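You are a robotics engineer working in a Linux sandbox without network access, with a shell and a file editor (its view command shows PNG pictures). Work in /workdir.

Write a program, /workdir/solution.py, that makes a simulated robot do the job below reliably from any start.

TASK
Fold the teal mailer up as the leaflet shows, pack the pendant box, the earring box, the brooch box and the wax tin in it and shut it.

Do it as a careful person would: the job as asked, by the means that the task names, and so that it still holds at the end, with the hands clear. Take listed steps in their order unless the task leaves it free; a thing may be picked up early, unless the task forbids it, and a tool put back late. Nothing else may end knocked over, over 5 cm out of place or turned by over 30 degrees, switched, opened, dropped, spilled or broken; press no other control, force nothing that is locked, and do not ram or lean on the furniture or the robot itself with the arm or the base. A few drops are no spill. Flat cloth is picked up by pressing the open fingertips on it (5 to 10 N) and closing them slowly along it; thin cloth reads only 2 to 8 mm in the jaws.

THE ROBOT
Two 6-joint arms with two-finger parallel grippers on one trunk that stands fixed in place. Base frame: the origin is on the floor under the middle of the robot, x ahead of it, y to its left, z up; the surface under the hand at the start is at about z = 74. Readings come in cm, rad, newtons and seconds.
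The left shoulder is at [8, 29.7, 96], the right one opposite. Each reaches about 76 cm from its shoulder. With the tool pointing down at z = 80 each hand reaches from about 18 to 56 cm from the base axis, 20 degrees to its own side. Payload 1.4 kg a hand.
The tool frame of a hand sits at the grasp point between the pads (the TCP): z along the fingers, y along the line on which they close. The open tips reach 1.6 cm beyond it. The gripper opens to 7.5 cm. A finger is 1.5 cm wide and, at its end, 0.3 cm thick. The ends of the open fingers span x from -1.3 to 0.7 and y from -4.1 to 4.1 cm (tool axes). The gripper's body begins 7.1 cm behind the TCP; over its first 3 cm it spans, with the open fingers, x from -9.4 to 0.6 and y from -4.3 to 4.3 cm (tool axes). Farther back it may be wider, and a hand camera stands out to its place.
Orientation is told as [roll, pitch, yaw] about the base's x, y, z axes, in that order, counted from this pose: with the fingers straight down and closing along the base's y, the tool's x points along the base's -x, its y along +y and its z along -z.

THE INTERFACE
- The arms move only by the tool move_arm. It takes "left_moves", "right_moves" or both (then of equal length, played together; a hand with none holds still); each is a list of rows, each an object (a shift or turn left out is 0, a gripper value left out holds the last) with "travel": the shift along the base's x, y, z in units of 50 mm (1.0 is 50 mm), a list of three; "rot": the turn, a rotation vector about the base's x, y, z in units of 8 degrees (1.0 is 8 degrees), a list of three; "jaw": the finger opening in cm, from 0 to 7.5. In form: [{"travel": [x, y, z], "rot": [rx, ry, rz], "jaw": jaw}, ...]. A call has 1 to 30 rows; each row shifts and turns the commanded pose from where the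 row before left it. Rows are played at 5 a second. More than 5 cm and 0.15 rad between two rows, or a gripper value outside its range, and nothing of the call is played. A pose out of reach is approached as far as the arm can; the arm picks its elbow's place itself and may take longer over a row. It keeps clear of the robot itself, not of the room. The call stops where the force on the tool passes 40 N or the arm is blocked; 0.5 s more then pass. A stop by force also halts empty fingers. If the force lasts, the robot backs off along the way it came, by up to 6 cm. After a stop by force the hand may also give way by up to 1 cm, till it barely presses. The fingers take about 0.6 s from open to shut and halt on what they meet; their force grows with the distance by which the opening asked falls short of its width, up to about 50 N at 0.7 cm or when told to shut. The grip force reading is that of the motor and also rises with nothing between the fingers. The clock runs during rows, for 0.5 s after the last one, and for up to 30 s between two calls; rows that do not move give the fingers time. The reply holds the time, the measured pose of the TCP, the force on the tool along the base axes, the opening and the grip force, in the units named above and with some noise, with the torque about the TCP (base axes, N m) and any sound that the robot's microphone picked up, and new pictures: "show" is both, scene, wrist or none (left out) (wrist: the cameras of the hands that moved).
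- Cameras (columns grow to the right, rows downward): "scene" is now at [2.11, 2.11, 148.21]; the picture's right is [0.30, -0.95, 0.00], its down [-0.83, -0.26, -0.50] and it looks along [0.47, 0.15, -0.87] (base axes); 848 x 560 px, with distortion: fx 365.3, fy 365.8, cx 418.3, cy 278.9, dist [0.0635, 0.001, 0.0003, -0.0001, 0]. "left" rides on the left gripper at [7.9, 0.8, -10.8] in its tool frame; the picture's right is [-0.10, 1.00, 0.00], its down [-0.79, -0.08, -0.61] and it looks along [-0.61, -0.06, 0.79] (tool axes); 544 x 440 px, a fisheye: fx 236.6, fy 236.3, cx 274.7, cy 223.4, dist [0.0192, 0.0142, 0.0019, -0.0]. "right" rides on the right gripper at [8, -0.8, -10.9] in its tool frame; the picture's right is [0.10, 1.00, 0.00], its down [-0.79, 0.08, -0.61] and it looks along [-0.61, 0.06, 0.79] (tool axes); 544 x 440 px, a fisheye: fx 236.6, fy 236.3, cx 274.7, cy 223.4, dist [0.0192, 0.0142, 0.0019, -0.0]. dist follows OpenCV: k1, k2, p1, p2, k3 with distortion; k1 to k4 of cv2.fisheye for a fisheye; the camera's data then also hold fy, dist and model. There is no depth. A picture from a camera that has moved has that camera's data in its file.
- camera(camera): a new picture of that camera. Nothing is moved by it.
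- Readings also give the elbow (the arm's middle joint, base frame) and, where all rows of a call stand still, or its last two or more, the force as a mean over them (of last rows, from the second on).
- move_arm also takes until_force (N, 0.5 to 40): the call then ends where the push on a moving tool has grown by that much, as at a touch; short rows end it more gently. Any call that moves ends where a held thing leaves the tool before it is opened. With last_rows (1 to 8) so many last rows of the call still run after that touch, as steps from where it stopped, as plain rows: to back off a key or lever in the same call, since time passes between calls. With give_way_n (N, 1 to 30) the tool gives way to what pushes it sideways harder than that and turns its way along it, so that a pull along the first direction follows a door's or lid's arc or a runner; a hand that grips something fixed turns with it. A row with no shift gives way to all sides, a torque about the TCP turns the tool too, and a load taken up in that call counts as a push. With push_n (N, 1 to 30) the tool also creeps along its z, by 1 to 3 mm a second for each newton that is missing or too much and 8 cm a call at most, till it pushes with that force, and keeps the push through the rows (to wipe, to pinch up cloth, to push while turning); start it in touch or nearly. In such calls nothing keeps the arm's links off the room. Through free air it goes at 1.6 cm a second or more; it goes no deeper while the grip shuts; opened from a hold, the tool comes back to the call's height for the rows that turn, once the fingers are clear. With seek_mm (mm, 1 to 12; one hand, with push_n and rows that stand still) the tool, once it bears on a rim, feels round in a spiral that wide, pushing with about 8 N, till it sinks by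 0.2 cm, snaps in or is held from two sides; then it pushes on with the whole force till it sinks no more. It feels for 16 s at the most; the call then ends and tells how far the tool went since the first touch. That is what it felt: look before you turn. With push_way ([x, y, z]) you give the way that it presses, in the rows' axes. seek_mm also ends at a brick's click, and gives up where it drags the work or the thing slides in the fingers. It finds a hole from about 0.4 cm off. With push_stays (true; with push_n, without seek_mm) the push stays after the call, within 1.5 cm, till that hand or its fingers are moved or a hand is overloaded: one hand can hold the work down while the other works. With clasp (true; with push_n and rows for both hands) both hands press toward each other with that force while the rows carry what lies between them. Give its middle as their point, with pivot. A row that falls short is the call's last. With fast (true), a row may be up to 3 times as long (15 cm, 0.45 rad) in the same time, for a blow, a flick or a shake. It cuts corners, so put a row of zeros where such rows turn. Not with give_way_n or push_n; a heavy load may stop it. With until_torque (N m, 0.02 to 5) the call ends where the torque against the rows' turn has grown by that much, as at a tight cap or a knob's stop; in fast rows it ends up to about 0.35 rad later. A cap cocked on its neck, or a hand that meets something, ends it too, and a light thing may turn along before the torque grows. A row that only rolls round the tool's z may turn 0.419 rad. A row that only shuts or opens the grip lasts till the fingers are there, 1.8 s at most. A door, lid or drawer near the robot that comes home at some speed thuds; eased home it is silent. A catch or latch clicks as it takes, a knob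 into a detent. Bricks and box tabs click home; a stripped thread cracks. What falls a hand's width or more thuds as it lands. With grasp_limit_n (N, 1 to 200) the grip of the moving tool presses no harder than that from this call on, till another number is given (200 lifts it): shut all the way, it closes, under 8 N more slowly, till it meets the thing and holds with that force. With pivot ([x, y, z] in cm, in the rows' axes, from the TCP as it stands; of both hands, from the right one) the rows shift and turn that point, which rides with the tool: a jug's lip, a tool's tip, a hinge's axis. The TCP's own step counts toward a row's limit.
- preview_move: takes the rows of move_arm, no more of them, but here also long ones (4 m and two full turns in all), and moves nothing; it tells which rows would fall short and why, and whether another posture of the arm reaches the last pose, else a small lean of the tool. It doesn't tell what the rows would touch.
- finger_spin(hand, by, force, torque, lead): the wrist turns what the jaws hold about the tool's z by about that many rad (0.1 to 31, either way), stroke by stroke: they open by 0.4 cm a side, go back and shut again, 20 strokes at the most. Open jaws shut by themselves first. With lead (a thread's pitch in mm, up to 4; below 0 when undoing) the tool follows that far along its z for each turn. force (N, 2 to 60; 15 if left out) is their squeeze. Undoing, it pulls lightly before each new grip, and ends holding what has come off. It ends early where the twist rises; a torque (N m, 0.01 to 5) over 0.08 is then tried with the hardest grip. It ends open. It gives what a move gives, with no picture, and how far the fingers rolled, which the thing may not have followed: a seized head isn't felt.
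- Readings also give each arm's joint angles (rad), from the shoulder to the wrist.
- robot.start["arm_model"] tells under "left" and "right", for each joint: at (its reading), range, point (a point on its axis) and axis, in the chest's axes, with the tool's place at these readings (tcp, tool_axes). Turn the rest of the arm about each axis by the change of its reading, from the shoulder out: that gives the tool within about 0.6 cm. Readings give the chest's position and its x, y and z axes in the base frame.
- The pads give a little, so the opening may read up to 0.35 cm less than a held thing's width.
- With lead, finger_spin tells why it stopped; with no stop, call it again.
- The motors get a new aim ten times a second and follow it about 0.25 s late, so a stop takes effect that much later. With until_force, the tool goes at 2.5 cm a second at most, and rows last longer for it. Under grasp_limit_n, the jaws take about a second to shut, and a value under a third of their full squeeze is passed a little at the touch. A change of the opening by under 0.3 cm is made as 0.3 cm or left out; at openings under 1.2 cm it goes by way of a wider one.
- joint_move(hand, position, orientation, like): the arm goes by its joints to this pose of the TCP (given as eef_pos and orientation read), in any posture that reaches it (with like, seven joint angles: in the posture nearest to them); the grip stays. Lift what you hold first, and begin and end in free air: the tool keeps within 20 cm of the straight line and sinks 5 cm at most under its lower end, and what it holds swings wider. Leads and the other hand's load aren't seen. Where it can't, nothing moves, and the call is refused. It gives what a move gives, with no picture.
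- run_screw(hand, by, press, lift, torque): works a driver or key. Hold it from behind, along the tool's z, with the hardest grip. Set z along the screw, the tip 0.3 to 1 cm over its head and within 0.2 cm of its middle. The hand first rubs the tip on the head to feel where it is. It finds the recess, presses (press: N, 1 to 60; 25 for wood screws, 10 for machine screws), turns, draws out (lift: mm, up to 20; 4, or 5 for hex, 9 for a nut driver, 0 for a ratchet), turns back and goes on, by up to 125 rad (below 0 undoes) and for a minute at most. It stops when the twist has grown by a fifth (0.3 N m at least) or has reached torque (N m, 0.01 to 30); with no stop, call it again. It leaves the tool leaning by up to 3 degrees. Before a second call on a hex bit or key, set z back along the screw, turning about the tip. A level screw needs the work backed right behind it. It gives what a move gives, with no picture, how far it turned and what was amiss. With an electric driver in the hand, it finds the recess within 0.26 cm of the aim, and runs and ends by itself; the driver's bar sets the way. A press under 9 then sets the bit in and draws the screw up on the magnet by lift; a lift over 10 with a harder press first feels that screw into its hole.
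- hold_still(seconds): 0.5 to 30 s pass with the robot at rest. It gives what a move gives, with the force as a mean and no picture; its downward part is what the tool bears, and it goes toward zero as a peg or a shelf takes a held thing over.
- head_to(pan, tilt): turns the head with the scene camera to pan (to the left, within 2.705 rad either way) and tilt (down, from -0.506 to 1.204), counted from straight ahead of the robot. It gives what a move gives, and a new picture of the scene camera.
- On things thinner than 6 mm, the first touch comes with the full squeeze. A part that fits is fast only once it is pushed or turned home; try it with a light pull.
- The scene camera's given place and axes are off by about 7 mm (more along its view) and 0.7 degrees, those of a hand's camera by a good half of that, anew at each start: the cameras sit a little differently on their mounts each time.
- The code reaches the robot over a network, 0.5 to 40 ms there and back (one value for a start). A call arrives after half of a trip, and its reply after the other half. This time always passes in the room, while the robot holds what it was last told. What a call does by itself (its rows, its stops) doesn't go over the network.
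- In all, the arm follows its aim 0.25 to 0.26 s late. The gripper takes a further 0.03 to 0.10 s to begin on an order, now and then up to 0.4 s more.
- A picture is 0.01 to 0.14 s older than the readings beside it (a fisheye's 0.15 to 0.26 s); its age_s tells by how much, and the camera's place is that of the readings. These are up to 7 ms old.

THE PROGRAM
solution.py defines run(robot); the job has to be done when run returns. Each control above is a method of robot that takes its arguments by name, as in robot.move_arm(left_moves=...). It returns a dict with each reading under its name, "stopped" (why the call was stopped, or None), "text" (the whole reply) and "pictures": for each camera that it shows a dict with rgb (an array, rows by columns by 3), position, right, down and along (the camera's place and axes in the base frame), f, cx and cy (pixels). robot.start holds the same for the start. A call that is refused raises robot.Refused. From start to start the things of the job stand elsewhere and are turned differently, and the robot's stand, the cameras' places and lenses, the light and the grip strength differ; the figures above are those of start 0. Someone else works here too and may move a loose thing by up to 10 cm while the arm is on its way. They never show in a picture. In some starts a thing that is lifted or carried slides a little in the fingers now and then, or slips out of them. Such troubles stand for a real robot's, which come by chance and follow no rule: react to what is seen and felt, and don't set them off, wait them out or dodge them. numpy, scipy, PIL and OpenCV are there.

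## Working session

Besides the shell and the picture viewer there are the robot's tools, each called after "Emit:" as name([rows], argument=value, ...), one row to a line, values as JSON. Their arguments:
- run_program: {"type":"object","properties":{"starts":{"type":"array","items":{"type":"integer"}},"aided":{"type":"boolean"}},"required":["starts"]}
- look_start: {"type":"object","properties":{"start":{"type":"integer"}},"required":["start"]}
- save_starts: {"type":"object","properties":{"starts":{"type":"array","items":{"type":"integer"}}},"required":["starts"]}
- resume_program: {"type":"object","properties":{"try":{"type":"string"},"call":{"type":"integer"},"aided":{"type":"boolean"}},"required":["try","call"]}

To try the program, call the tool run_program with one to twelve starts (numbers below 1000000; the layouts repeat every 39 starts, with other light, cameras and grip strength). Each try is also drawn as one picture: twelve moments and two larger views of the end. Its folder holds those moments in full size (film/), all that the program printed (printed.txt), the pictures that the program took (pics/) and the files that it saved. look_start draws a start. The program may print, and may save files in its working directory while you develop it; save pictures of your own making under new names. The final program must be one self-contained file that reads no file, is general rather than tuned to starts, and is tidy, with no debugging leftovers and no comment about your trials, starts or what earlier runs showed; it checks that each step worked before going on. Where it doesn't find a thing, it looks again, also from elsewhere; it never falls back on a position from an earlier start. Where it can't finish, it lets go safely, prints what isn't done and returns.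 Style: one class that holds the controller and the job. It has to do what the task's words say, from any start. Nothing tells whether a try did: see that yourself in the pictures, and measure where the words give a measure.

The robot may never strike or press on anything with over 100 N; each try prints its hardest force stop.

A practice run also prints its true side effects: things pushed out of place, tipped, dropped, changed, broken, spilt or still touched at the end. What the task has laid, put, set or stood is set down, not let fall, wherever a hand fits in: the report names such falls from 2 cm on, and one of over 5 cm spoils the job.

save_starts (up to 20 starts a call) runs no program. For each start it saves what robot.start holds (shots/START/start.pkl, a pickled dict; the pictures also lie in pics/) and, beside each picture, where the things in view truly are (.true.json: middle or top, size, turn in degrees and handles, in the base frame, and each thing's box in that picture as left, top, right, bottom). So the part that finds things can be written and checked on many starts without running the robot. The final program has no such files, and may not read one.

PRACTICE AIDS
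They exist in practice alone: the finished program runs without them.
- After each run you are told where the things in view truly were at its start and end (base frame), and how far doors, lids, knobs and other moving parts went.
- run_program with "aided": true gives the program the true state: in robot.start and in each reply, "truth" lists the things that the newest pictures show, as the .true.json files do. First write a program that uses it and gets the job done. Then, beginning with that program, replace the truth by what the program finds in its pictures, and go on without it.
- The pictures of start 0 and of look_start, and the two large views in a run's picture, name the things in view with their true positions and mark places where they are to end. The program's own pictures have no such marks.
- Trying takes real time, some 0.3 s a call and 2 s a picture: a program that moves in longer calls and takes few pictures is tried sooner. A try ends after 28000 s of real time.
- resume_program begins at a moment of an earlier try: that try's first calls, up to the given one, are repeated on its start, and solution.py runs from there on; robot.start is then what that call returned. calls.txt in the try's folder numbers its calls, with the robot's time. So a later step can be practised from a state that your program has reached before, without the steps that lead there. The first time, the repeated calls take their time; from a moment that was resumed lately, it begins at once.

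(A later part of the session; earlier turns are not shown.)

View /tmp/inside.png

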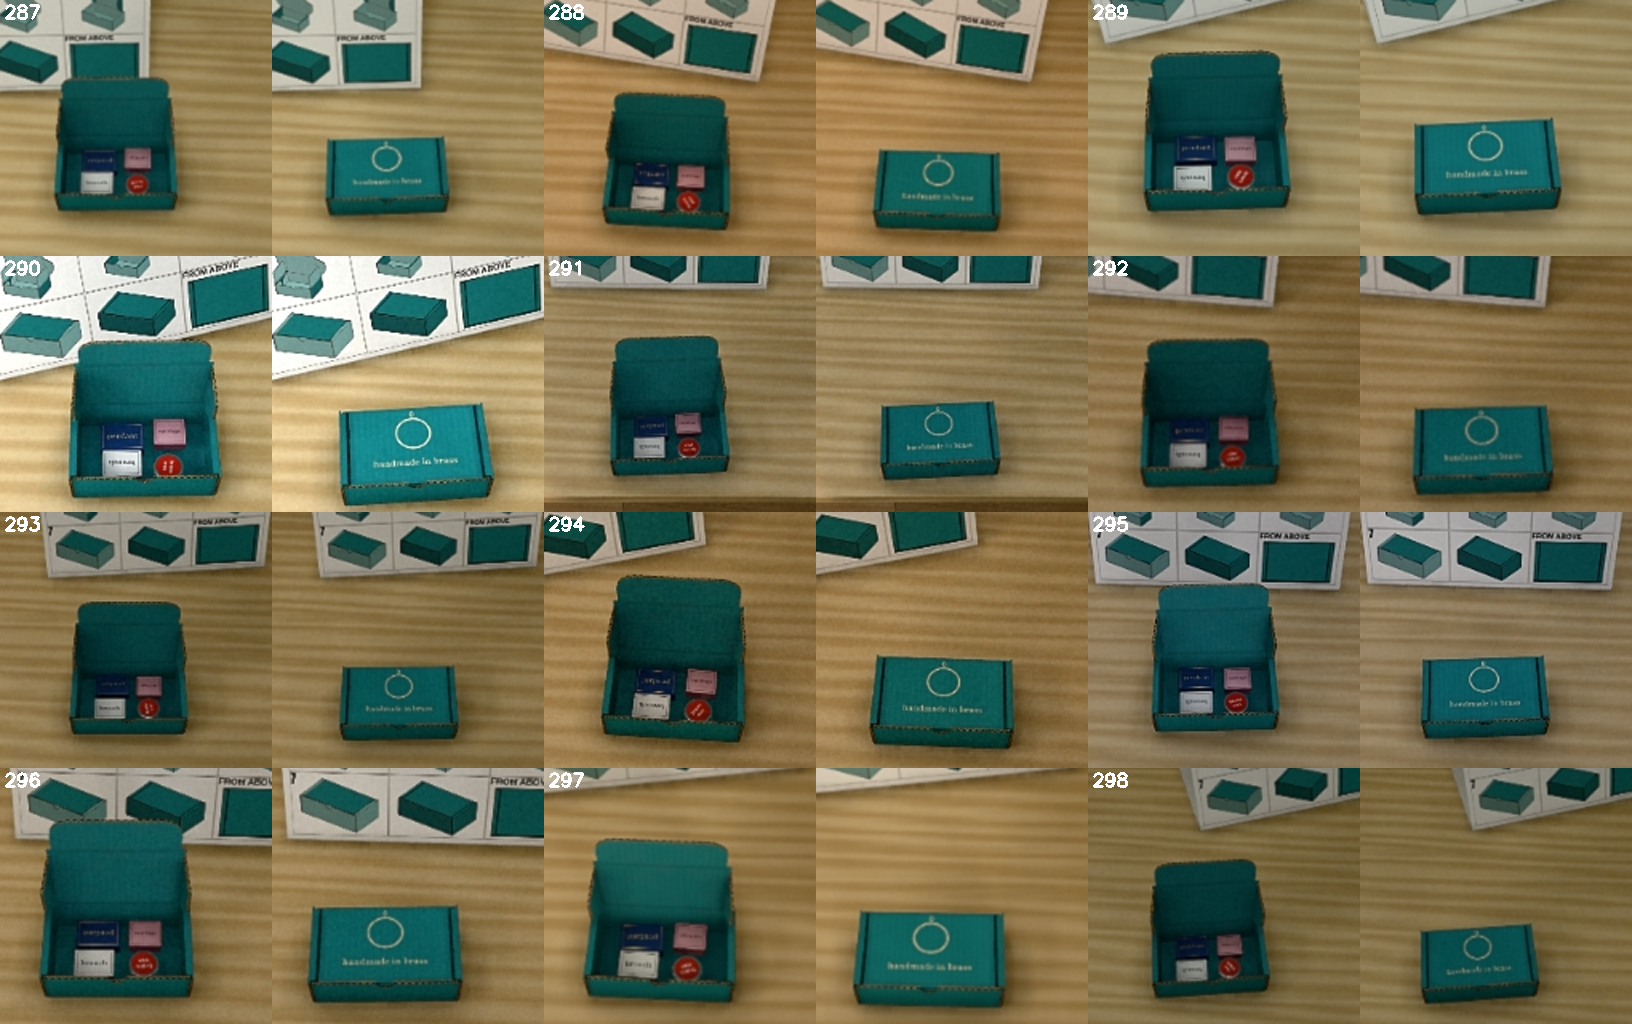

